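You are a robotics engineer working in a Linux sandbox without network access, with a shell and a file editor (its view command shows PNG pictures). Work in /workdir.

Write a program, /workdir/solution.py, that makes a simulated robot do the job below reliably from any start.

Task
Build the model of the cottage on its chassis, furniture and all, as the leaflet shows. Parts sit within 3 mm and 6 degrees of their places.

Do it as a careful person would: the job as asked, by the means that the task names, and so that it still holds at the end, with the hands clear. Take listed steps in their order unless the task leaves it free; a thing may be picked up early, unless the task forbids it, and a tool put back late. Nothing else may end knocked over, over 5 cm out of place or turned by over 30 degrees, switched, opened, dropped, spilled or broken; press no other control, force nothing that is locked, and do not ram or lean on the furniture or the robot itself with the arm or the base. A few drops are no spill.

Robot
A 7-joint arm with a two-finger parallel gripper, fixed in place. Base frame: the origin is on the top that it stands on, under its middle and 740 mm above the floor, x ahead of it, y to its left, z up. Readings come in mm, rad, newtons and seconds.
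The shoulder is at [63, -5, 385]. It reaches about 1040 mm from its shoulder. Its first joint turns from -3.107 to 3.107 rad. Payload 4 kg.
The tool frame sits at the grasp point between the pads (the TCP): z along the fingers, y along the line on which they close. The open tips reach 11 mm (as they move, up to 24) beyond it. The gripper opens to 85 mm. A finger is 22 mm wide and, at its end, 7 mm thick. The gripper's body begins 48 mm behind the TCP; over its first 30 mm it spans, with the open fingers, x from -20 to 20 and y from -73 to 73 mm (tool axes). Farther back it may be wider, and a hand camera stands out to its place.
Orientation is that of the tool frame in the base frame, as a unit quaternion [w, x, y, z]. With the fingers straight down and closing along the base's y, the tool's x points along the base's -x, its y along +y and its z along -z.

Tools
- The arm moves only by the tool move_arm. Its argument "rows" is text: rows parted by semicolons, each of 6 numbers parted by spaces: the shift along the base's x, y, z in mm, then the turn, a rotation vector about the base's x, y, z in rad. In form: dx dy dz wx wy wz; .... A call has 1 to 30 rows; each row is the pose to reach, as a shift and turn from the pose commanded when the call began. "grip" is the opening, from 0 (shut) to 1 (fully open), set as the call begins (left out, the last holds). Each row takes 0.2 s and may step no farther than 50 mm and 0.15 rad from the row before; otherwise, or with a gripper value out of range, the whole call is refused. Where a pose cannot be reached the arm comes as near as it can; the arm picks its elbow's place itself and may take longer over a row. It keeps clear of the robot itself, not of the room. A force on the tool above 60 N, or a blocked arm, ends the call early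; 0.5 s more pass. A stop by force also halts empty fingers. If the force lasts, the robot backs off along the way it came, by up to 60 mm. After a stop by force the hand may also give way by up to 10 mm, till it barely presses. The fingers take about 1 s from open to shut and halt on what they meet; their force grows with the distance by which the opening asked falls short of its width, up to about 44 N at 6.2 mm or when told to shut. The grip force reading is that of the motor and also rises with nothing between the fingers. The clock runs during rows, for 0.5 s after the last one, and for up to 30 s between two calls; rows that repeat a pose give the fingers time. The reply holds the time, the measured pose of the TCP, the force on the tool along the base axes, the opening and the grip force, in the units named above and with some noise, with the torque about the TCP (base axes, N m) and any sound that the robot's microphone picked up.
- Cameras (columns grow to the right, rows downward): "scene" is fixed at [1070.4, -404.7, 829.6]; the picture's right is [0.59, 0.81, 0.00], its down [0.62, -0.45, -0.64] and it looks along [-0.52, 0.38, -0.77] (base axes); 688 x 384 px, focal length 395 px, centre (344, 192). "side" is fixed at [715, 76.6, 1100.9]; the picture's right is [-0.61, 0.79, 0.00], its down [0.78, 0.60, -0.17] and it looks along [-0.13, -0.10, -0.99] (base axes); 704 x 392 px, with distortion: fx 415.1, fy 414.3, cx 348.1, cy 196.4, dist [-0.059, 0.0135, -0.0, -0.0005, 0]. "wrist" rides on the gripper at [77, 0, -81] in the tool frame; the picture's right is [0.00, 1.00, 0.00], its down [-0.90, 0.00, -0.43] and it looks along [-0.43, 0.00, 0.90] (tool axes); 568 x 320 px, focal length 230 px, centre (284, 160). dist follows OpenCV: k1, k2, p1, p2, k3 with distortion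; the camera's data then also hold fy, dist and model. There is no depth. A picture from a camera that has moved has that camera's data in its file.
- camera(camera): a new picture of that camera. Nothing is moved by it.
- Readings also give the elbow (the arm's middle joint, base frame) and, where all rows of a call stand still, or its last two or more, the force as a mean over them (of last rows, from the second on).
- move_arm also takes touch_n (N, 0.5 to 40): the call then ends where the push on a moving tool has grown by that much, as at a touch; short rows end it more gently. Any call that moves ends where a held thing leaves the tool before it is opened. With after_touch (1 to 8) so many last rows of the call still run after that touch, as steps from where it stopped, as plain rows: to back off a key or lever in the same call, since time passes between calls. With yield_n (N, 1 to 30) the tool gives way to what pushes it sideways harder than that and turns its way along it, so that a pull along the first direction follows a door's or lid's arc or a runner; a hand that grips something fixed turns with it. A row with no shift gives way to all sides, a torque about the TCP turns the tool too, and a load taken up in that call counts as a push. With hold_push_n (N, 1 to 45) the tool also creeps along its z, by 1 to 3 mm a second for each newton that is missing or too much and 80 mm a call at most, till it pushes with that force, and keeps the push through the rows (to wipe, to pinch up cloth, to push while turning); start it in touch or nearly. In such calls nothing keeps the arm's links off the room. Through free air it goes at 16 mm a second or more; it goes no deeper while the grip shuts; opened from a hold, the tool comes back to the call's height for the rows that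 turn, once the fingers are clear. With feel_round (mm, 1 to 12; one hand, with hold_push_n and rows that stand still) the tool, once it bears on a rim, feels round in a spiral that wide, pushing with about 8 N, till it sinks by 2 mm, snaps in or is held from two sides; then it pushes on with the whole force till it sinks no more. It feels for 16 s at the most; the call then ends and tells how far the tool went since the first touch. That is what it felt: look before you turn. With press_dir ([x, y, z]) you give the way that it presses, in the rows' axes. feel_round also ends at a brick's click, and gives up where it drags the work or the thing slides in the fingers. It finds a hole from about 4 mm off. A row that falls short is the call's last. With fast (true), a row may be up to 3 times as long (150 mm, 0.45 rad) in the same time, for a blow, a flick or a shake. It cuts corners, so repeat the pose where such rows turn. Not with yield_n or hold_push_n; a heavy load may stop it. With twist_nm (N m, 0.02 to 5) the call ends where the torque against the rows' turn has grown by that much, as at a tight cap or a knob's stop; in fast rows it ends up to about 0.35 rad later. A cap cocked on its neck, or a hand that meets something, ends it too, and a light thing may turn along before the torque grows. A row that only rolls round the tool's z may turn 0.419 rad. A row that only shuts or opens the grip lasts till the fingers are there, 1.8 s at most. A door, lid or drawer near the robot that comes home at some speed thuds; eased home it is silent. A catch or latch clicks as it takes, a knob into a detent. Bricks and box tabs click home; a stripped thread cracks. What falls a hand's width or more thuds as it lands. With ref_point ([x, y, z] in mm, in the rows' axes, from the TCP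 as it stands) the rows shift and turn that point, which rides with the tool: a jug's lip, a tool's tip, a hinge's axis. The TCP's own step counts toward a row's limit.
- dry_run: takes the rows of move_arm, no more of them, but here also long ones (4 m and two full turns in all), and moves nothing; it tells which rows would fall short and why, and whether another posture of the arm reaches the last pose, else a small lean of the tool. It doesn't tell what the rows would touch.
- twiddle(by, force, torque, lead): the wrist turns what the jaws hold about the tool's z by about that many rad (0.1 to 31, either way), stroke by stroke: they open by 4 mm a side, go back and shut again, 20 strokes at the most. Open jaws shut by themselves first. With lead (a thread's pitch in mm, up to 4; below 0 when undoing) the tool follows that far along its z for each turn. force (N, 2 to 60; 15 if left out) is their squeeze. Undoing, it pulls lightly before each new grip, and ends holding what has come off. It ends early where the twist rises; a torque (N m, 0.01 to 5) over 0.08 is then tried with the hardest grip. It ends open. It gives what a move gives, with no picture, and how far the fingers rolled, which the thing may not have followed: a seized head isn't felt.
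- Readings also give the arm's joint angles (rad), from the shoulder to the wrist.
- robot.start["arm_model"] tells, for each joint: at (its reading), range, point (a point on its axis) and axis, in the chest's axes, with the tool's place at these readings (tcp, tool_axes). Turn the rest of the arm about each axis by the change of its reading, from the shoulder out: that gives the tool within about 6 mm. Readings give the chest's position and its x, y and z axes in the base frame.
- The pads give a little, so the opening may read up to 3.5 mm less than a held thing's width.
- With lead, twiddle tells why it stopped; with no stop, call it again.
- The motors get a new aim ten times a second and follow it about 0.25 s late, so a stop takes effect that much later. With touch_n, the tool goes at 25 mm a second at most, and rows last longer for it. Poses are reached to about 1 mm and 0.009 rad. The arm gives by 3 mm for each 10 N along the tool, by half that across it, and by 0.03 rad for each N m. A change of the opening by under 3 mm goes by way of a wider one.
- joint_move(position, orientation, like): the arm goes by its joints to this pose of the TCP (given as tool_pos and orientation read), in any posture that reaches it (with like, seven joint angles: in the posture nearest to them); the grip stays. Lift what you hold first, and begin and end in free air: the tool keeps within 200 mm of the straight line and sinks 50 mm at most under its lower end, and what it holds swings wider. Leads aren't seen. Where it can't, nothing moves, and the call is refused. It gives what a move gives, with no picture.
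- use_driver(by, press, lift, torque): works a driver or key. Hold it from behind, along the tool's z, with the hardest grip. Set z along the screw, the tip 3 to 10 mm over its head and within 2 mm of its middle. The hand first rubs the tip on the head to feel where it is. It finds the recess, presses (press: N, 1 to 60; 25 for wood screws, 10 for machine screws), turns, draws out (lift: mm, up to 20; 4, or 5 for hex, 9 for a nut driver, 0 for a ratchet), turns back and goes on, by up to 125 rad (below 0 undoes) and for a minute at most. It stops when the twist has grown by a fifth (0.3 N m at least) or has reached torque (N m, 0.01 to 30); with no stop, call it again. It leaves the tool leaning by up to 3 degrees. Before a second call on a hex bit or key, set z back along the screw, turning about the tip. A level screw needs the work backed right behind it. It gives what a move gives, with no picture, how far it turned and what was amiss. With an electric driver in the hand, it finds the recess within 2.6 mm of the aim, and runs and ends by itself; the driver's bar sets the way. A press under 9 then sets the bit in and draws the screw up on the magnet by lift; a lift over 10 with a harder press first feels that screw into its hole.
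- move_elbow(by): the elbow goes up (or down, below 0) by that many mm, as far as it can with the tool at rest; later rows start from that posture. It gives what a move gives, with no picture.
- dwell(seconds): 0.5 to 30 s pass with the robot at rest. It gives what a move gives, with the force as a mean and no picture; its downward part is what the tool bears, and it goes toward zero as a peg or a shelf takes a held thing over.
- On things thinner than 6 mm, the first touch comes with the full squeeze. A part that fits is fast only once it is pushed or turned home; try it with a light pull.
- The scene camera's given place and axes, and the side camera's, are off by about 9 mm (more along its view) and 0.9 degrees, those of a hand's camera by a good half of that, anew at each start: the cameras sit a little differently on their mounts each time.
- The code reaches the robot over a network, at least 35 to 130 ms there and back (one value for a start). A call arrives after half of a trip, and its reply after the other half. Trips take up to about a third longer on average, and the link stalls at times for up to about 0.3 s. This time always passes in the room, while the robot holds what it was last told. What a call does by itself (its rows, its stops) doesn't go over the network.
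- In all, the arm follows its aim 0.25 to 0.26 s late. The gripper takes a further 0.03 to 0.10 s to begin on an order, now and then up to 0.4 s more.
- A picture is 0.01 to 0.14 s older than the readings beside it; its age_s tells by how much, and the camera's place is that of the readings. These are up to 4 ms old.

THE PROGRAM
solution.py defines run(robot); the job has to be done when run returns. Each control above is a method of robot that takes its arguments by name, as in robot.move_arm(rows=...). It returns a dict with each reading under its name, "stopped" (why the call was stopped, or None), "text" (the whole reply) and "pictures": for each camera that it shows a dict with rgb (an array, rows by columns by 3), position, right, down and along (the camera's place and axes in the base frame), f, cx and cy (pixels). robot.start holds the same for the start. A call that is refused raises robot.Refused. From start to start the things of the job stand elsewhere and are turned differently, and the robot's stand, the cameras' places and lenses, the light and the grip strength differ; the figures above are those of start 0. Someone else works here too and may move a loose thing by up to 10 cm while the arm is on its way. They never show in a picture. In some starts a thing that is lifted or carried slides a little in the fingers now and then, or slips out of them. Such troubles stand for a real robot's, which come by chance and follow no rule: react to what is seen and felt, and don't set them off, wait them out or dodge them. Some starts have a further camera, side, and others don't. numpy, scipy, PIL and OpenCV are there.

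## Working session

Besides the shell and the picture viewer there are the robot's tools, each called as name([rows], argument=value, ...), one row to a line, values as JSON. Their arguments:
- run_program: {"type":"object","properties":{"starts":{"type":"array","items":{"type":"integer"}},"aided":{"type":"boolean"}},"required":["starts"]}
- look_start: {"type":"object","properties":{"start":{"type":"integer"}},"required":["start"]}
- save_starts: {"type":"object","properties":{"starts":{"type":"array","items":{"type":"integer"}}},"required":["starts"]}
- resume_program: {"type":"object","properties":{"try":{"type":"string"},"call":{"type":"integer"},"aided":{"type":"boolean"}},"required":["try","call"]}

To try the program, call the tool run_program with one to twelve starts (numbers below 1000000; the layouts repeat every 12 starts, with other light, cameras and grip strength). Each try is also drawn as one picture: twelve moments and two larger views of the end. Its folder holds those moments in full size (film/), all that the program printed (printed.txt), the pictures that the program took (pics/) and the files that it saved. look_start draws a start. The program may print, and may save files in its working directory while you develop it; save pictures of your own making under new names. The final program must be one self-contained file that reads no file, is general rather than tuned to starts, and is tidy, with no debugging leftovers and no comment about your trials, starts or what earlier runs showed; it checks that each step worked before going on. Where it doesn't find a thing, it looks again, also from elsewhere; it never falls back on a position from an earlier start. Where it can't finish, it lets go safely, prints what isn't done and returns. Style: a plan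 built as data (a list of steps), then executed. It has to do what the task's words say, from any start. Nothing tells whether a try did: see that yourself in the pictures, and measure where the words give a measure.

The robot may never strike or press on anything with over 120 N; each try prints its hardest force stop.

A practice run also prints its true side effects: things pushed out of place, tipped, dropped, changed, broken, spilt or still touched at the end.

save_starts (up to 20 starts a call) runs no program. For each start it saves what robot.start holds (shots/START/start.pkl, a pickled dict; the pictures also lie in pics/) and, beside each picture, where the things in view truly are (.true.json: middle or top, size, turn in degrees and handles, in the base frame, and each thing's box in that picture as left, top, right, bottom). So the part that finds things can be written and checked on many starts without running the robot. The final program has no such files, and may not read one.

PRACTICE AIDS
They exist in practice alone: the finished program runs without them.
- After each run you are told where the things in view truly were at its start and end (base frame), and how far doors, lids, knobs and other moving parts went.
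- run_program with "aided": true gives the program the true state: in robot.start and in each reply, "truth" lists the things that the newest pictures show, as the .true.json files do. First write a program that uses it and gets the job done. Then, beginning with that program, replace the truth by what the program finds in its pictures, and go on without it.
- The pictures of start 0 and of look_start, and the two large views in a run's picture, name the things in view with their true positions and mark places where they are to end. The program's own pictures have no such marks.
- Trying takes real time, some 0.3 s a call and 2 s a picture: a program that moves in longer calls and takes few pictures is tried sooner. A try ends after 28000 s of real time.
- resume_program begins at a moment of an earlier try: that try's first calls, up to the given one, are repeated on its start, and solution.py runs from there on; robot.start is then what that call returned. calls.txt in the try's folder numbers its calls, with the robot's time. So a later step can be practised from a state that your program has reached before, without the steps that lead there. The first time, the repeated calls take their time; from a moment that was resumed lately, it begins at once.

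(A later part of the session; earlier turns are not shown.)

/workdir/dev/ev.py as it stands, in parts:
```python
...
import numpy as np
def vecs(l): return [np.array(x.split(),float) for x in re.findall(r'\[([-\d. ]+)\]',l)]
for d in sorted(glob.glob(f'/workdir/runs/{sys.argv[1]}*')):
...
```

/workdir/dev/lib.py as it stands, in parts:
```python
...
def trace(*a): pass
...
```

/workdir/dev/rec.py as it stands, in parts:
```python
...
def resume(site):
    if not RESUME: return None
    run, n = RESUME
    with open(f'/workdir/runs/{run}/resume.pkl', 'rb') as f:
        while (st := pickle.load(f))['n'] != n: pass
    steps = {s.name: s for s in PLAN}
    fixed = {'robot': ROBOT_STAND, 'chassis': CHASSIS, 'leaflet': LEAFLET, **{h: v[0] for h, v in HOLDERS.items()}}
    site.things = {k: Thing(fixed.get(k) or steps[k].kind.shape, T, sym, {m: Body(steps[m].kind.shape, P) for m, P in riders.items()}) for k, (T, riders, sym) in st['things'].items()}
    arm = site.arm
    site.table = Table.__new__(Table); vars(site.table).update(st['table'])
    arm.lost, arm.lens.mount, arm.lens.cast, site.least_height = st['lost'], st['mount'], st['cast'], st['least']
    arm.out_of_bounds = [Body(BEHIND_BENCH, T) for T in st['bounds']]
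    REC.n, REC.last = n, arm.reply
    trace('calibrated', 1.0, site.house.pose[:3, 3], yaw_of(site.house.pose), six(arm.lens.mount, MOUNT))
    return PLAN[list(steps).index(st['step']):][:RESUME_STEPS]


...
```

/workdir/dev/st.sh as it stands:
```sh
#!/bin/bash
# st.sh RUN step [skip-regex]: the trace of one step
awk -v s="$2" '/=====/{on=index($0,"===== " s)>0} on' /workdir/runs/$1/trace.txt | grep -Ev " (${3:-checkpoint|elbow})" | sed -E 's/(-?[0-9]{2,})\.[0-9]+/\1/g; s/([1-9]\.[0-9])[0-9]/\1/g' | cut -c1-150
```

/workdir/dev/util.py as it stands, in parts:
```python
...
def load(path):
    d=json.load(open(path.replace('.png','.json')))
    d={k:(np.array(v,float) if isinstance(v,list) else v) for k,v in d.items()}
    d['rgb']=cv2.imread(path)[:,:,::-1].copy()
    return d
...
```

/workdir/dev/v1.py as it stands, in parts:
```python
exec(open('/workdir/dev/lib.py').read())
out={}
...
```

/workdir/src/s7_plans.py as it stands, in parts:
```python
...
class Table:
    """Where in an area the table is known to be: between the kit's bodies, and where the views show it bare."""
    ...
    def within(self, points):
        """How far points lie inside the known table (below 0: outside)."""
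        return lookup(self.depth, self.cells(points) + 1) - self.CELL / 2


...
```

View /workdir/runs/024_start190/film.png

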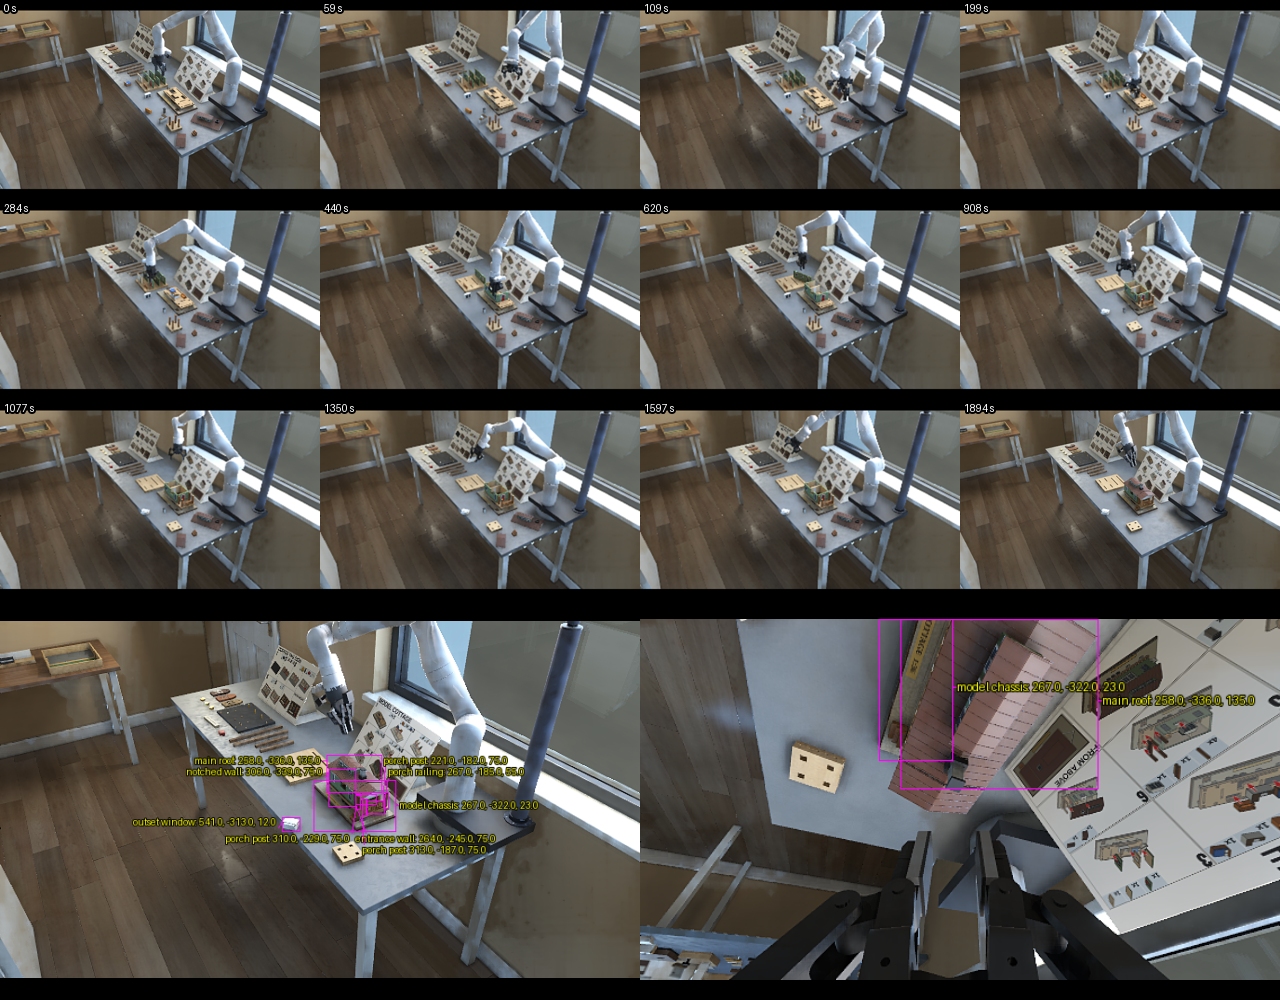

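```bash
cd /workdir; cat src/s4_vision.py; sed -n '1,/^def follow_slide/p' src/s5_search.py
```

```text
# ---------------------------------------------------------------- pictures

def camera_pose(picture):
    axes = np.array([picture["right"], picture["down"], picture["along"]], float).T
    return pose(picture["position"], Rotation.from_matrix(axes).as_matrix())


class Lens:
    """What all pictures of one camera share: how it sits on its mount, and its colour cast."""

    def __init__(self, mount):
        self.mount = mount
        self.cast = np.zeros(3)


class View:
    """A picture with the pose of what carried the camera, and the parts of the robot that were in front of it."""

    def __init__(self, picture, lens, carrier, cover):
        self.lens, self.carrier, self.covers = lens, carrier, []
        self.focal, self.centre = picture["f"], np.array([picture["cx"], picture["cy"]], float)
        self.light = ((np.asarray(picture["rgb"]) / 255.0) ** 2.2).astype(np.float32)
        self.size = np.array(self.light.shape[1::-1])
        self.free = np.ones(self.light.shape[:2], np.uint8)
        self.cover(cover)

    def cover(self, body):
        self.covers.append(body)
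        self.blot(self.free, body)

    @property
    def pose(self):
        return self.carrier @ self.lens.mount

    @property
    def eye(self):
        return self.pose[:3, 3]

    def all_rays(self):
        grid = np.stack(np.meshgrid(*[np.arange(n) + 0.5 for n in self.size]), -1)
        return np.float32(self.rays(grid.reshape(-1, 2)).reshape(*self.free.shape, 3))

    def edge_planes(self):
        """For each pixel: the normal of the plane through the eye and the edge there, and that edge's strength."""
        smooth = cv2.GaussianBlur(np.log(self.light + 0.02), (0, 0), 0.7)
        gx, gy = cv2.Sobel(smooth, -1, 1, 0) / 8, cv2.Sobel(smooth, -1, 0, 1) / 8
        channel = (gx ** 2 + gy ** 2).argmax(2)[..., None]
        gx, gy = [np.take_along_axis(g, channel, 2)[..., 0] for g in (gx, gy)]
        x, y = np.meshgrid(*[(np.arange(n) + 0.5 - c) / self.focal for n, c in zip(self.size, self.centre)])
        power = gx ** 2 + gy ** 2
        return np.float32(unit(np.dstack([gx, gy, -gx * x - gy * y]) @ self.pose[:3, :3].T)), power / (power + 0.07 ** 2)

    def grain(self):
        """For each pixel: the doubled direction of a level edge there, as long as it is strong, and the sharpness."""
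        normals, strength = self.edge_planes()
        steepness = (-self.all_rays()[..., 2]).clip(0)
        return (np.complex64((unit(normals[..., :2]) @ (1, 1j)) ** 2 * strength),
                np.float32((steepness * self.focal / self.eye[2]) ** 2))

    def warp(self, image, plane, cell, size):
        """An image of this view's pixels, as it falls on a grid of cells in the x-y plane of a pose."""
        lens = np.array([[self.focal, 0, self.centre[0] - 0.5], [0, self.focal, self.centre[1] - 0.5], [0, 0, 1]])
        to_picture = lens @ (inverse(self.pose) @ plane)[:3, [0, 1, 3]] * (cell, cell, 1)
        return cv2.warpPerspective(image, to_picture, size, flags=cv2.INTER_LINEAR | cv2.WARP_INVERSE_MAP)

    def pixels(self, points):
        camera = self.pose
        q = (points - camera[:3, 3]) @ camera[:3, :3]
        return q[..., :2] / np.maximum(q[..., 2:], 1.0) * self.focal + self.centre

    def rays(self, uv):
        return unit(np.c_[(uv - self.centre) / self.focal, np.ones(len(uv))]) @ self.pose[:3, :3].T

    def blot(self, mask, body):
        """Clear the pixels of a mask that a body takes up, and a few around them."""
        for solid in body.shape.solids:
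            outline = cv2.convexHull(self.pixels(apply(body.pose, solid.corners)).clip(-9e3, 9e3).astype(np.int32))
            cv2.fillConvexPoly(mask, outline, 0)
            cv2.polylines(mask, [outline], True, 0, 4)

    def inside(self, uv, margin=5):
        return ((uv > margin) & (uv < self.size - margin)).all(-1)

    def shows(self, points):
        uv = self.pixels(points)
        return self.inside(uv) & (lookup(self.free, uv) > 0)


def lookup(image, uv):
    u, v = [np.clip(uv[..., i], 0, image.shape[1 - i] - 1).astype(np.intp) for i in (0, 1)]
    return image[v, u]


@dataclass
class Edges:
    """Points on a shape's edges and where one view shows them, measured across the edge."""
    points: np.ndarray
    found: np.ndarray
    across: np.ndarray
    weight: np.ndarray


def find_edges(view, body, radius, others=()):
    shape, T = body.shape, body.pose
    picked, before, after = shape.clear_edges(body.local(view.eye), view.focal)
    points, tangents = apply(T, shape.points[picked]), shape.tangents[picked] @ T[:3, :3].T
    uv = view.pixels(points)
    along = view.pixels(points + tangents * shape.spacing / 2) - uv
    keep = view.inside(uv, radius + 3) & (np.linalg.norm(along, axis=1) > 0.6)
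    side = np.cross(points - view.eye, tangents) * 2.5 / view.focal
    for other, sign in itertools.product([*view.covers, *others], (1, -1)):
        keep[keep] = ~other.hides(view.eye, (points + sign * side)[keep])
    brighter = ((before == "hole").astype(int) - (after == "hole"))[keep]
    points, uv, along = shape.points[picked][keep], uv[keep], along[keep]
    across = unit(np.c_[-along[:, 1], along[:, 0]])
    if not len(points):
        return Edges(points, uv, across, np.zeros(0))
    offsets = np.arange(-radius - 1.5, radius + 1.51, 0.25)
    grid = uv[:, None] + offsets[:, None] * across[:, None] - 0.5
    profile = np.mean([cv2.remap(view.light, (grid + share * along[:, None]).astype(np.float32), None, cv2.INTER_LINEAR)
                       for share in (-0.7, -0.35, 0, 0.35, 0.7)], axis=0)
    change, offsets = profile[:, 6:] - profile[:, :-6], offsets[3:-3]
    step = np.linalg.norm(change, axis=2) * (change.sum(2) * brighter[:, None] >= 0)
    contrast = step / (np.linalg.norm(profile[:, 6:] + profile[:, :-6], axis=2) / 2 + 0.02)
    peak = np.zeros(step.shape, bool)
    peak[:, 1:-1] = (step[:, 1:-1] >= step[:, 2:]) & (step[:, 1:-1] > step[:, :-2])
    contrast = np.minimum(contrast, 0.6) * peak
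    rows, best = np.arange(len(step)), (contrast * np.exp(-0.8 * (offsets / radius) ** 2)).argmax(1)
    crest = np.clip(step - 0.7 * step[rows, best, None], 0, None) * (np.abs(offsets - offsets[best, None]) < 1.1)
    offset = crest @ offsets / (crest.sum(1) + 1e-9)
    return Edges(points, uv + offset[:, None] * across, across, np.clip((contrast[rows, best] - 0.08) / 0.25, 0, 1))


def misfit(view, edges, T, frame):
    """Pixel errors of the edges, and their rates for a nudge of the body (in a frame) and of the camera."""
    camera = view.pose
    points = apply(T, edges.points)
    q = apply(inverse(camera), points)
    error = ((view.pixels(points) - edges.found) * edges.across).sum(1)
    rate = np.c_[edges.across, -(edges.across * q[:, :2]).sum(1) / q[:, 2]] * view.focal / q[:, 2:]
    turned = rate @ camera[:3, :3].T @ frame[:3, :3]
    return error, np.c_[turned, np.cross(apply(inverse(frame), points), turned)], -np.c_[rate, np.cross(q, rate)]


def robust(error, edges, scale):
    return edges.weight ** 2 / (1 + (error / scale) ** 2) ** 2


def hits(error, edges):
    return edges.weight * np.exp(-(error / 0.8) ** 2)


ON_TABLE = (10, 10, 0, 0, 0, 10)


@dataclass
class Fit:
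    """A fitted pose, the share of the expected edges that were found there, and how many were expected."""
    pose: np.ndarray
    share: float
    count: int


def fit(views, body, others=(), slack=ON_TABLE, frame=None, radii=(4, 2.5, 1.5)):
    """Move a body onto its edges in the views; slack is how far (mm, degrees) it may be off along a frame's axes."""
    frame = body.pose if frame is None else frame
    spread = np.r_[slack[:3], np.radians(slack[3:])]
    T, moved = body.pose, np.zeros(6)
    for radius in radii:
        edges = [find_edges(view, Body(body.shape, T), radius, others) for view in views]
        for scale in (radius, radius / 2, radius / 3, radius / 3):
            normal, pull = np.eye(6), -moved
            for view, seen in zip(views, edges):
                error, rates, _ = misfit(view, seen, T, frame)
                weighted = (rates * spread).T * robust(error, seen, scale)
                normal, pull = normal + weighted @ (rates * spread), pull - weighted @ error
            moved = moved + np.linalg.solve(normal, pull)
            T = frame @ nudge(moved * spread) @ inverse(frame) @ body.pose
    found = np.concatenate([hits(misfit(view, seen, T, frame)[0], seen) for view, seen in zip(views, edges)])
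    return Fit(T, found.sum() / (len(found) + 5), len(found))


def calibrate(views, shape, guesses):
    """Fit the camera's mount together with the pose of a body on the table, from a guess of it for each view."""
    lens, T = views[0].lens, flat(*guesses[0][:2, 3], 0, yaw_of(guesses[0]))
    spread = np.r_[100, 100, 0, 0, 0, 1, 10, 10, 10, 0.02, 0.02, 0.02]
    for radius in (2.5, 2.5, 1.5, 1.5):
        edges = [find_edges(view, Body(shape, guess), radius) for view, guess in zip(views, guesses)]
        for scale in (50, 10, 2, 1, 0.5, 0.5):
            normal, pull = np.eye(12), np.zeros(12)
            for view, seen in zip(views, edges):
                error, *rates = misfit(view, seen, T, T)
                rates = np.hstack(rates) * spread
                weighted = rates.T * robust(error, seen, scale)
                normal, pull = normal + weighted @ rates, pull - weighted @ error
            change = np.linalg.solve(normal, pull) * spread
            T, lens.mount = T @ nudge(change[:6]), lens.mount @ nudge(change[6:])
        guesses = [T] * len(views)
    return fit(views, Body(shape, T), radii=(1.5,))

# ---------------------------------------------------------------- finding things by their paints and outlines

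# Middle and spread of each paint in (warmth, greenness, brightness): logarithms, relative to the deck's wood.
PAINTS = {
    "table": ((-1.15, -0.10, -0.70), (0.15, 0.08, 0.42)),
    "wood": ((-0.02, 0.01, -0.50), (0.18, 0.08, 1.10)),
    "gravel": ((-0.55, -0.02, -0.50), (0.22, 0.08, 0.90)),
    "hole": ((-0.50, -0.10, -3.40), (1.20, 0.40, 1.30)),
    "white": ((-0.97, -0.08, 0.20), (0.18, 0.08, 0.75)),
    "counter": ((0.05, 0.03, -1.70), (0.35, 0.10, 0.60)),
    "blue": ((-2.70, -0.14, -0.90), (0.50, 0.18, 0.80)),
    "brown": ((0.60, -0.05, -1.50), (0.35, 0.10, 1.10)),
    "orange": ((1.30, 0.09, -1.30), (0.40, 0.13, 1.10)),
    "tile": ((-0.24, -0.29, -2.00), (0.35, 0.10, 0.95)),
    "stone": ((-0.83, -0.07, -1.60), (0.28, 0.08, 0.85)),
    "dark": ((-1.10, -0.13, -2.80), (0.35, 0.12, 1.20)),
    "green": ((-0.65, 0.38, -2.00), (0.40, 0.22, 1.00)),
    "lime": ((-0.92, 0.36, -0.55), (0.22, 0.12, 0.80)),
    "beige": ((-0.38, 0.00, -0.10), (0.18, 0.08, 0.80)),
    "cream": ((-0.45, -0.01, -0.20), (0.24, 0.08, 0.85)),
}


def tones(light):
    red, green, blue = np.moveaxis(np.log(light + 0.003), -1, 0)
    return np.stack([red - blue, green - (red + blue) / 2, green], -1)


def balance(views, chassis):
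    """Set a camera's colour cast from the bare deck of the porch."""
    points = apply(chassis, lattice(30, 10) * (0.5, 1, 0) + (125, 0, DECK))
    seen = [lookup(view.light, view.pixels(points[view.shows(points)])) for view in views]
    views[0].lens.cast = np.median(tones(np.vstack(seen)), axis=0)


def lattice(reach, step, axes=np.eye(3)[:2]):
    ticks = np.arange(-reach, reach + 1e-6, step)
    return np.array(list(itertools.product(ticks, ticks))) @ axes


def likeness(view, names):
    """For each of these paints, how much each pixel of a view is like it, from 0 to 1."""
    tone = tones(view.light) - np.float32(view.lens.cast)
    return [np.exp(-0.5 * (((tone - middle) / spread) ** 2).sum(-1))
            for middle, spread in np.float32([PAINTS[name] for name in names])]


class Canvas:
    """A view as evidence for one shape, without the pixels that other bodies take up."""

    def __init__(self, view, shape, others=()):
        self.view = view
        self.names = sorted(set(shape.paints) & set(PAINTS))
        self.layer_of = np.array([self.names.index(paint) if paint in self.names else -1 for paint in shape.paints])
        self.free = view.free.copy()
        for body in others:
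            view.blot(self.free, body)
        self.free[[0, -1]] = self.free[:, [0, -1]] = 0

    def layers(self):
        """For each paint, how much more a pixel is like it than like the table; last, how unlike all of them."""
        table, *likes = likeness(self.view, ["table", *self.names])
        inner = [2 * like / (like + table + 0.15) - 1 for like in likes]
        return np.stack([*inner, -np.max(inner, axis=0)], -1)

    def shows(self, points):
        return lookup(self.free, self.view.pixels(points))

    def judge(self, body):
        """The evidence of the paints on the body and just around it, and the share of it that this view shows."""
        view = self.view
        corners = view.pixels(apply(body.pose, body.shape.corners))
        low, high = corners.min(0).clip(-50, view.size), corners.max(0).clip(0, view.size + 50)
        step = max(np.sqrt(np.prod(high - low) / 400), 1.0)
        grid = np.stack(np.meshgrid(*[np.arange(a - 2.5 * step, b + 2.5 * step, step) for a, b in zip(low, high)]), -1)
        uv = grid.reshape(-1, 2)
        rays = view.rays(uv)
        depth, face = body.shape.cast(body.local(view.eye), rays @ body.pose[:3, :3])
        layer = self.layer_of[face]
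        hit = (face >= 0).reshape(grid.shape[:2]).astype(np.uint8)
        rim = (cv2.dilate(hit, np.ones((5, 5), np.uint8)) > hit).ravel()
        layer[rim], depth[rim] = len(self.names), np.linalg.norm(body.middle - view.eye)
        keep = layer >= 0
        weight = np.bincount(layer[keep])[layer[keep]] ** -0.25
        weight *= self.shows(view.eye + rays[keep] * depth[keep, None]) / max(weight.sum(), 1e-9)
        return lookup(self.layers, uv[keep])[np.arange(len(weight)), layer[keep]] @ weight, weight.sum()


def agreement(canvases, body):
    """How well the paints agree with a body (-1 to 1), and how many times over the views show it."""
    evidence, shown = np.sum([canvas.judge(body) for canvas in canvases] + [(0, 0)], axis=0)
    return evidence / (shown + 0.3), shown


@dataclass
class Area:
    """A rectangle of the table: ranges along the x and y of a pose."""
    frame: np.ndarray
    xs: tuple
    ys: tuple

    def points(self, step, z):
        return apply(self.frame, [(x, y, z) for x in np.arange(*self.xs, step) for y in np.arange(*self.ys, step)])


def around(point, reach):
    return Area(flat(*point[:2]), (-reach, reach), (-reach, reach))


def grain_at_levels(canvases, frame, size, cell, levels):
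    """The views' mean edge directions on level planes, in the cells of a grid that starts at the frame."""
    total = np.zeros((len(levels), size[1], size[0], 3), np.float32)
    for canvas in canvases:
        view = canvas.view
        grain, sharpness = view.grain
        turned = grain * np.complex64(np.exp(-2j * np.radians(yaw_of(frame))))
        layers = np.dstack([turned.real, turned.imag, np.ones_like(sharpness)]) * (sharpness * canvas.free)[..., None]
        layers = cv2.GaussianBlur(layers, (0, 0), max(0.4 * cell * view.focal / view.eye[2], 0.7))
        for plan, z in zip(total, levels):
            plan += view.warp(layers, raised(frame, z), cell, size)
    return np.complex64((total[..., 0] + 1j * total[..., 1]) / (total[..., 2] + 0.1 * np.percentile(total[0, ..., 2], 90) + 1e-6))


def outlines(canvases, shape, rest, area, symmetry, count):
    """The poses in an area where the edges that a resting shape shows from above best follow those in the views."""
    rest = pose(-apply(rest, shape.middle) * (1, 1, 0)) @ rest
    picked = shape.clear_edges(apply(inverse(rest), (0, 0, 1e5)), 2e5)[0]
    points, tangents = apply(rest, shape.points[picked]), shape.tangents[picked] @ rest[:3, :3].T
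    heading = unit(tangents[:, :2]) @ (1, 1j)
    lengthwise = (np.abs(heading.real) > np.abs(heading.imag)).astype(int)
    doubled = -heading ** 2 / np.bincount(lengthwise)[lengthwise] / 2
    radius = np.hypot(points[:, 0], points[:, 1]).max()
    cell = 1.5 + radius / 30
    tier = np.unique(np.round(points[:, 2] / cell / 1.5), return_inverse=True)[1]
    levels = np.bincount(tier, points[:, 2]) / np.bincount(tier)
    half = int(radius / cell) + 1
    frame = area.frame @ pose((area.xs[0] - half * cell, area.ys[0] - half * cell, 0))
    across, down = [int((b - a) / cell) + 1 for a, b in (area.xs, area.ys)]
    size = tuple(fft.next_fast_len(n + 2 * half) for n in (across, down))
    spectra = fft.fft2(grain_at_levels(canvases, frame, size, cell, levels))
    yaws = np.linspace(0, 360 / symmetry, int(4.5 * radius / cell / symmetry) + 1, endpoint=False)
    scores = []
    for yaw in yaws:
        cells = np.round(points @ about("z", yaw)[:2].T / cell)
        in_x, in_y = [np.exp(np.complex64(2j * np.pi * np.outer(at, fft.fftfreq(n)))) for at, n in zip(cells.T, size)]
        in_x *= np.conj(doubled * np.exp(2j * np.radians(yaw)))[:, None]
        product = sum(spectrum * (in_y[tier == k].T @ in_x[tier == k]) for k, spectrum in enumerate(spectra))
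        scores.append(fft.ifft2(product).real[half:half + down, half:half + across])
    scores = np.array(scores)
    spread = np.array([cv2.dilate(score, np.ones((5, 5), np.uint8)) for score in scores])
    peaks = np.argwhere(scores == functools.reduce(np.maximum, (np.roll(spread, by, 0) for by in range(-2, 3))))
    peaks = peaks[np.argsort(-scores[tuple(peaks.T)], kind="stable")[:count]]
    return [(scores[k, j, i], frame @ flat((i + half) * cell, (j + half) * cell, 0, yaws[k]) @ rest) for k, j, i in peaks]


@dataclass
class Find:
    """A pose with how well the paints and the edges agree there, and how much else speaks against it."""
    pose: np.ndarray
    paints: float
    edges: float
    doubt: float = 0.0

    @property
    def score(self):
        return self.paints + self.edges - self.doubt


def best_views(canvases, body, count, spread=2):
    def cost(canvas):
        return np.linalg.norm(canvas.view.eye - body.middle) / (canvas.shows(body.cloud[::5]).mean() + 1e-3)
    ranked = sorted(canvases, key=cost)
    return [canvas for canvas in ranked[:count] if cost(canvas) < spread * cost(ranked[0])]


def settle(canvases, body, others, slack=ON_TABLE, enough=0.7):
    """Fit a roughly placed body to its edges, and rate the result; less, if it is not shown enough times over."""
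    fitted = fit([canvas.view for canvas in canvases], body, others, slack, pose(body.middle), (5, 2.5, 1.5))
    paints, shown = agreement(canvases, Body(body.shape, fitted.pose))
    return Find(fitted.pose, paints, fitted.share * min(shown / enough, 1))


def search(views, shape, area, others=(), symmetry=1):
    """The best matches for a shape that stands upright on the table somewhere in the area."""
    canvases = [Canvas(view, shape, others) for view in views]
    rough = []
    for score, T in outlines(canvases, shape, np.eye(4), area, symmetry, 30):
        body = Body(shape, T)
        if all(body.clearance(other) > -6 for other in others):
            near = best_views(canvases, body, 3)
            rough.append((2 * score + agreement(near, body)[0], near, body))
    finds = [settle(near, body, others) for _, near, body in sorted(rough, key=lambda item: -item[0])[:5]]
    return sorted(finds, key=lambda find: -find.score)


def follow_slide(view, part):
```

```bash
cd /workdir; cat > dev/fs.py <<'E'
exec(open('/workdir/dev/lib.py').read())
import re
def vecs(l): return [np.array(x.split(),float) for x in re.findall(r'\[([-\d. ]+)\]',l)]
T,F=[],[]
for d in sorted(glob.glob('/workdir/runs/'+sys.argv[1]+'_*')):
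    if not os.path.exists(d+'/trace.txt'): continue
    tab=None
    try:
        st=pickle.load(open(d+'/resume.pkl','rb')); tab=Table.__new__(Table); vars(tab).update(st['table'])
    except Exception: tab=None
    step=''; n=0
    for l in open(d+'/trace.txt'):
        w=l.split()
        if len(w)<2: continue
        if w[1]=='=====': step=' '.join(w[2:-2])
        if w[1]=='FALLEN': n=0; at=vecs(l)[0]
        if w[1]=='best': best=w[2:4]; n+=1
        if w[1]=='FOUND':
            v=vecs(l); ok='true [' in l and np.abs(v[-1][:3]).max()<7
            (T if ok else F).append((float(best[1]),float(best[0]),step[:6].replace(' ',''),n,None if tab is None else int(tab.within(v[0])),d[-3:]+('' if 'true [' in l else '?')))
            n=0
print('TRUE',len(T)); print('; '.join(' '.join(map(str,t[:5])) for t in sorted(T) if t[0]<0.75 or (t[4] or 99)<20))
print('FALSE',len(F)); print('; '.join(' '.join(map(str,t)) for t in sorted(F)))
E
python dev/fs.py "02[1-4]"
```

```text
TRUE 72
0.53 0.32 railin 2 78; 0.61 0.25 notche 2 173; 0.62 0.19 notche 2 202; 0.62 0.33 mainr 1 77; 0.64 0.57 sofa 1 93; 0.66 0.2 mainr 1 62; 0.66 0.27 entran 1 183; 0.66 0.33 post3 1 87; 0.67 0.25 entran 1 107; 0.67 0.35 longw 3 122; 0.68 0.25 railin 1 122; 0.68 0.5 post1 1 62; 0.68 0.54 endwa 1 105; 0.69 0.28 post3 1 97; 0.69 0.43 endwa 1 189; 0.69 0.47 post2 4 152; 0.71 0.6 longw 1 103; 0.73 0.15 entran 1 189; 0.73 0.33 notche 1 177; 0.73 0.6 longw 1 87; 0.77 0.56 sofa 1 17
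FALSE 41
0.36 0.3 longw 3 145 178; 0.39 0.39 steps 8 186 181?; 0.39 0.56 longw 2 108 178; 0.4 0.54 longw 5 132 171; 0.44 0.26 steps 8 191 181?; 0.44 0.3 longw 7 65 184; 0.45 0.52 window 10 142 189; 0.47 0.27 post2 2 183 179; 0.48 0.14 post2 10 124 191; 0.48 0.65 window 1 129 189; 0.49 0.22 post2 2 187 179; 0.49 0.43 longw 3 135 171; 0.5 0.4 post1 3 182 182; 0.5 0.48 longw 2 97 184; 0.51 0.33 longw 2 97 184; 0.52 -0.01 longw 2 162 171; 0.56 0.12 longw 2 167 171; 0.58 -0.09 sofa 6 -97 173; 0.6 0.54 window 6 -37 190; 0.61 0.42 window 3 -27 190; 0.61 0.45 longw 1 -37 190; 0.62 0.41 window 2 199 189; 0.64 0.27 window 2 -7 190; 0.66 0.08 longw 3 192 171; 0.66 0.11 longw 2 7 171; 0.66 0.51 longw 1 117 184; 0.66 0.6 window 1 -59 190; 0.67 0.43 window 5 -16 190; 0.68 0.65 porch 1 180 178?; 0.69 0.11 window 4 -53 190; 0.71 -0.15 sofa 2 -198 173; 0.77 -0.02 chimne 1 137 177?; 0.77 0.49 steps 1 72 189?; 0.78 0.59 steps 1 141 175?; 0.79 -0.02 chimne 1 12 170?; 0.79 0.55 longw 1 93 184; 0.8 0.57 steps 1 52 188?; 0.82 -0.01 chimne 1 100 177?; 0.84 -0.05 chimne 1 144 176?; 0.85 0.53 steps 1 72 189?; 0.86 0.51 steps 1 72 189?
```

```bash
cd /workdir; dev/st.sh 024_start184 "long wall" | head -64; echo; dev/st.sh 024_start181 steps "checkpoint|elbow|best" | head -40
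```

```text
#275 ===== long wall 568 91
#275 plan 5.0 5.0 6 0.00 [0.00 0.00 15] place 1.0
#278 sight rack 0.83 372 0.00 [0.16 -0.78 0.00 0.00 0.00 0.04]
#283 grip [0.15 -0.11 0.18 -0.05 -0.14 0.11] 6.1 6
#285 TROUBLE it slipped from the fingers
#285 FALLEN [321 80 127]
#301 fallen 40 0.38 0.75 [312 45 52] 6
#307 best 0.31 0.75 [312 45 53] 9
#307 FOUND [312 45 53] 3.4 [-0.00 0.00 0.00 -0.00 -0.00 -0.00] true [-0.20 -0.50 -0.30 -0.00 3.0]
#307 plan 13 10 6 0.00 [0.00 0.00 15] place 1.0
#310 sight long wall 0.71 95 0.00 [0.50 0.09 -0.03 -0.00 0.00 -0.08]
#315 grip [-0.51 -0.06 -0.06 0.15 0.01 0.00] 6.0 6
#319 slide 1.0 1.3 [0.46 -3.8 6.7] 8.2 true [-0.20 0.30 0.60 -0.10 0.00]
#319 SLID
#319 sight chassis 0.70 424 0.00 [0.32 0.40 0.00 0.00 0.00 0.01]
#322 slide 1.0 1.0 [0.27 1.3 -4.1] 2.2 true [-1.0 5.0 -5.6 0.00 7.0]
#322 sight chassis 0.58 333 0.00 [-0.32 -0.16 0.00 0.00 0.00 -0.03]
#325 down [-1.0 0.33 13 -0.09 0.16 0.17] True
#326 push [0.66 0.55 10 0.08 0.47 0.82] chest axes: [[1.0, 0.0, 0.0], [0.0, 1.0, 0.0001], [0.0, -0.0001, 1.0]]
#327 TROUBLE it does not go into its place
#331 slide 1.5 1.5 [0.44 0.54 -2.4] 1.1 true [-0.80 5.0 -4.4 0.20 3.0]
#332 put [-0.53 0.19 7.4 -0.10 -0.17 0.01] True
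#335 plan 0.00 0.00 6 0.00 [0.00 0.00 15] place 1.0
#338 sight long wall 0.10 95 0.00 [0.03 -1.3 0.00 0.00 0.00 1.3]
#340 sight long wall 0.11 143 0.00 [-0.19 -1.6 0.00 0.00 0.00 2.6]
#363 locate long wall 0.17 0.21 0.25 [555 164 0.00] -89 10
#365 locate long wall -0.05 0.18 0.10 [553 161 0.00] -85 11
#367 locate long wall -0.01 0.28 0.21 [564 166 0.00] 90 12
#369 locate long wall 0.12 0.07 0.18 [532 182 0.00] -95 13
#382 fallen 40 0.53 0.71 [476 302 6.8] 6
#390 best 0.55 0.79 [457 306 2.5] 9
#390 FOUND [457 306 2.5] 91 [0.00 -0.00 -0.00 0.00 0.00 0.00] true [9.1 -2.4 0.50 0.40 90]
#390 plan 1.4 0.00 78 0.00 [0.00 0.00 15] table 0.00
#393 sight long wall 0.57 204 0.00 [-0.09 -0.00 -0.19 0.00 -0.01 0.00]
#398 grip [3.7 7.0 -12 -1.0 0.22 0.16] 0.00 78
#402 sight long wall 0.44 194 0.00 [-0.18 0.01 0.41 -0.00 0.86 -0.02]
#402 TROUBLE the fingers did not close on it
#402 plan 1.4 0.00 78 0.00 [0.00 0.00 15] table 0.00
#405 sight long wall 0.53 156 0.00 [-0.62 0.01 0.45 -0.00 0.86 -0.02]
#410 grip [3.2 7.7 -12 -1.1 0.15 -0.20] 0.00 78
#414 sight long wall 0.16 251 0.00 [-3.1 -0.12 -4.7 -0.00 6.4 -0.17]
#429 fallen 40 0.60 0.88 [448 279 2.3] 6
#435 best 0.57 0.84 [449 279 2.2] 9
#435 FOUND [449 279 2.2] 92 [-0.05 -0.57 0.07 -2.0 0.03 0.04] true [0.90 0.10 0.80 -0.10 90]
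#435 TROUBLE the fingers did not close on it
#435 plan 30 60 78 0.00 [0.00 0.00 15] slot 0.00
#443 sight long wall 0.67 204 0.00 [-0.06 0.00 0.10 0.00 -0.01 -0.00]
#448 grip [-0.11 0.34 0.12 0.06 -0.00 0.00] 77 78
#455 slide 1.6 1.6 [-0.65 0.25 -0.33] 0.15 true [0.00 0.20 -0.70 19 90]
#455 sight chassis 0.00 0 0.00 [0.00 0.00 0.00 0.00 0.00 -0.00]
#458 slide 1.2 1.2 [-0.56 0.27 -9.7] 0.31 true [0.60 0.20 -0.70 8.4 90]
#458 sight chassis 0.75 140 0.00 [-0.07 0.13 0.00 0.00 0.00 0.27]
#461 down [10 -0.86 0.03 0.16 0.17 -0.05] True
#462 push [-1.0 0.83 -0.16 -0.21 0.40 0.86] stopped in row 4: it sank and bears again, or is held from two sides; the commanded pose is now the measur
#465 plan 45 45 6 0.00 [0.00 0.00 15] table 1.0
#471 sight long wall 0.69 219 0.00 [0.00 0.21 1.3 0.13 -0.00 0.00]
#476 grip [-0.06 -0.04 -0.03 0.00 -0.06 -0.09] 6.1 6
#486 slide 1.0 1.0 [-1.4 -2.4 1.8] 0.73 true [-0.20 0.10 -2.0 -0.00 0.00]
#487 put [0.08 1.0 1.6 -0.06 0.10 -0.10] True
#490 plan 0.00 0.00 6 0.00 [0.00 0.00 15] place 1.0
#496 sight long wall 0.77 236 0.00 [-0.05 0.43 0.00 0.00 0.00 -0.01]
#501 grip [0.30 -0.37 0.20 -0.06 0.10 0.01] 6.0 6
#503 TROUBLE it slipped from the fingers
#503 FALLEN [389 366 215]

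#493 ===== steps 1027 149
#493 plan 15 15 28 0.00 [0.00 0.00 15] place 1.0
#496 sight steps 0.79 93 0.00 [0.40 -0.00 0.00 0.00 0.00 -0.90]
#499 grip [-0.22 0.07 0.40 0.26 -0.09 -0.05] 27 28
#502 slide 1.8 1.8 [-0.48 -0.67 -0.46] 0.43 true -
#502 sight chassis 0.54 528 0.00 [-1.0 0.44 0.00 0.00 0.00 -0.02]
#505 INJECTED 4
#505 TROUBLE it slipped from the fingers
#505 FALLEN [413 0.60 67]
#521 fallen 40 0.14 0.46 [410 -2.4 25] 6
#527 fallen 140 0.25 0.47 [406 -4.0 31] 9
#544 fallen 140 0.04 0.27 [538 -224 54] 6
#557 fallen 140 -0.06 0.41 [396 -179 66] 6
#575 fallen 140 0.38 0.36 [407 -2.9 32] 6
#588 fallen 140 0.28 0.42 [407 -2.3 29] 6
#604 fallen 140 0.27 0.23 [407 -3.2 32] 5
#616 fallen 140 0.23 0.23 [408 -1.5 21] 6
#616 FOUND [408 -1.2 22] 160 [0.00 0.00 0.00 -0.00 -0.00 -0.00] true -
#616 plan 49 60 28 0.00 [0.00 15 60] table 0.00
#626 sight steps 0.45 40 0.00 [-0.46 -1.1 -0.38 -0.30 1.2 -3.6]
#631 grip [0.07 -0.02 -0.15 0.26 -0.07 -0.08] 0.30 28
#636 sight steps 0.29 49 0.00 [0.66 -1.4 -0.58 0.40 -1.7 4.9]
#649 fallen 40 0.26 0.51 [407 -2.8 33] 6
#655 fallen 140 0.33 0.44 [406 -2.9 30] 9
#668 fallen 140 0.01 0.37 [531 -227 48] 6
#689 fallen 140 0.18 0.48 [320 -96 96] 6
#710 fallen 140 0.34 0.26 [406 -2.4 32] 6
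#723 fallen 140 0.30 0.47 [406 -2.2 29] 6
#731 fallen 140 0.02 0.70 [330 93 32] 4
#750 fallen 140 -0.00 0.53 [300 199 43] 6
#756 FOUND [407 -3.2 29] 8.3 [-0.00 -0.00 0.00 0.00 0.00 0.00] true -
#756 TROUBLE the fingers did not close on it
#756 plan 14 15 28 0.00 [0.00 15 25] table 1.0
#759 sight steps 0.44 78 0.00 [0.67 0.94 -0.06 -0.08 0.02 -0.55]
#764 grip [0.67 0.14 -0.70 0.13 -0.01 0.09] 28 28
#767 slide 1.2 1.2 [0.27 0.09 -0.04] 0.43 true -
#768 put [-0.42 0.13 -0.62 0.13 0.07 -0.08] True
#771 plan 15 15 28 0.00 [0.00 0.00 15] place 1.0
#774 sight steps 0.75 93 0.00 [-0.70 -1.5 0.00 0.00 0.00 0.19]
#779 grip [0.38 -0.64 -0.49 -0.20 -0.07 -0.16] 28 28
```

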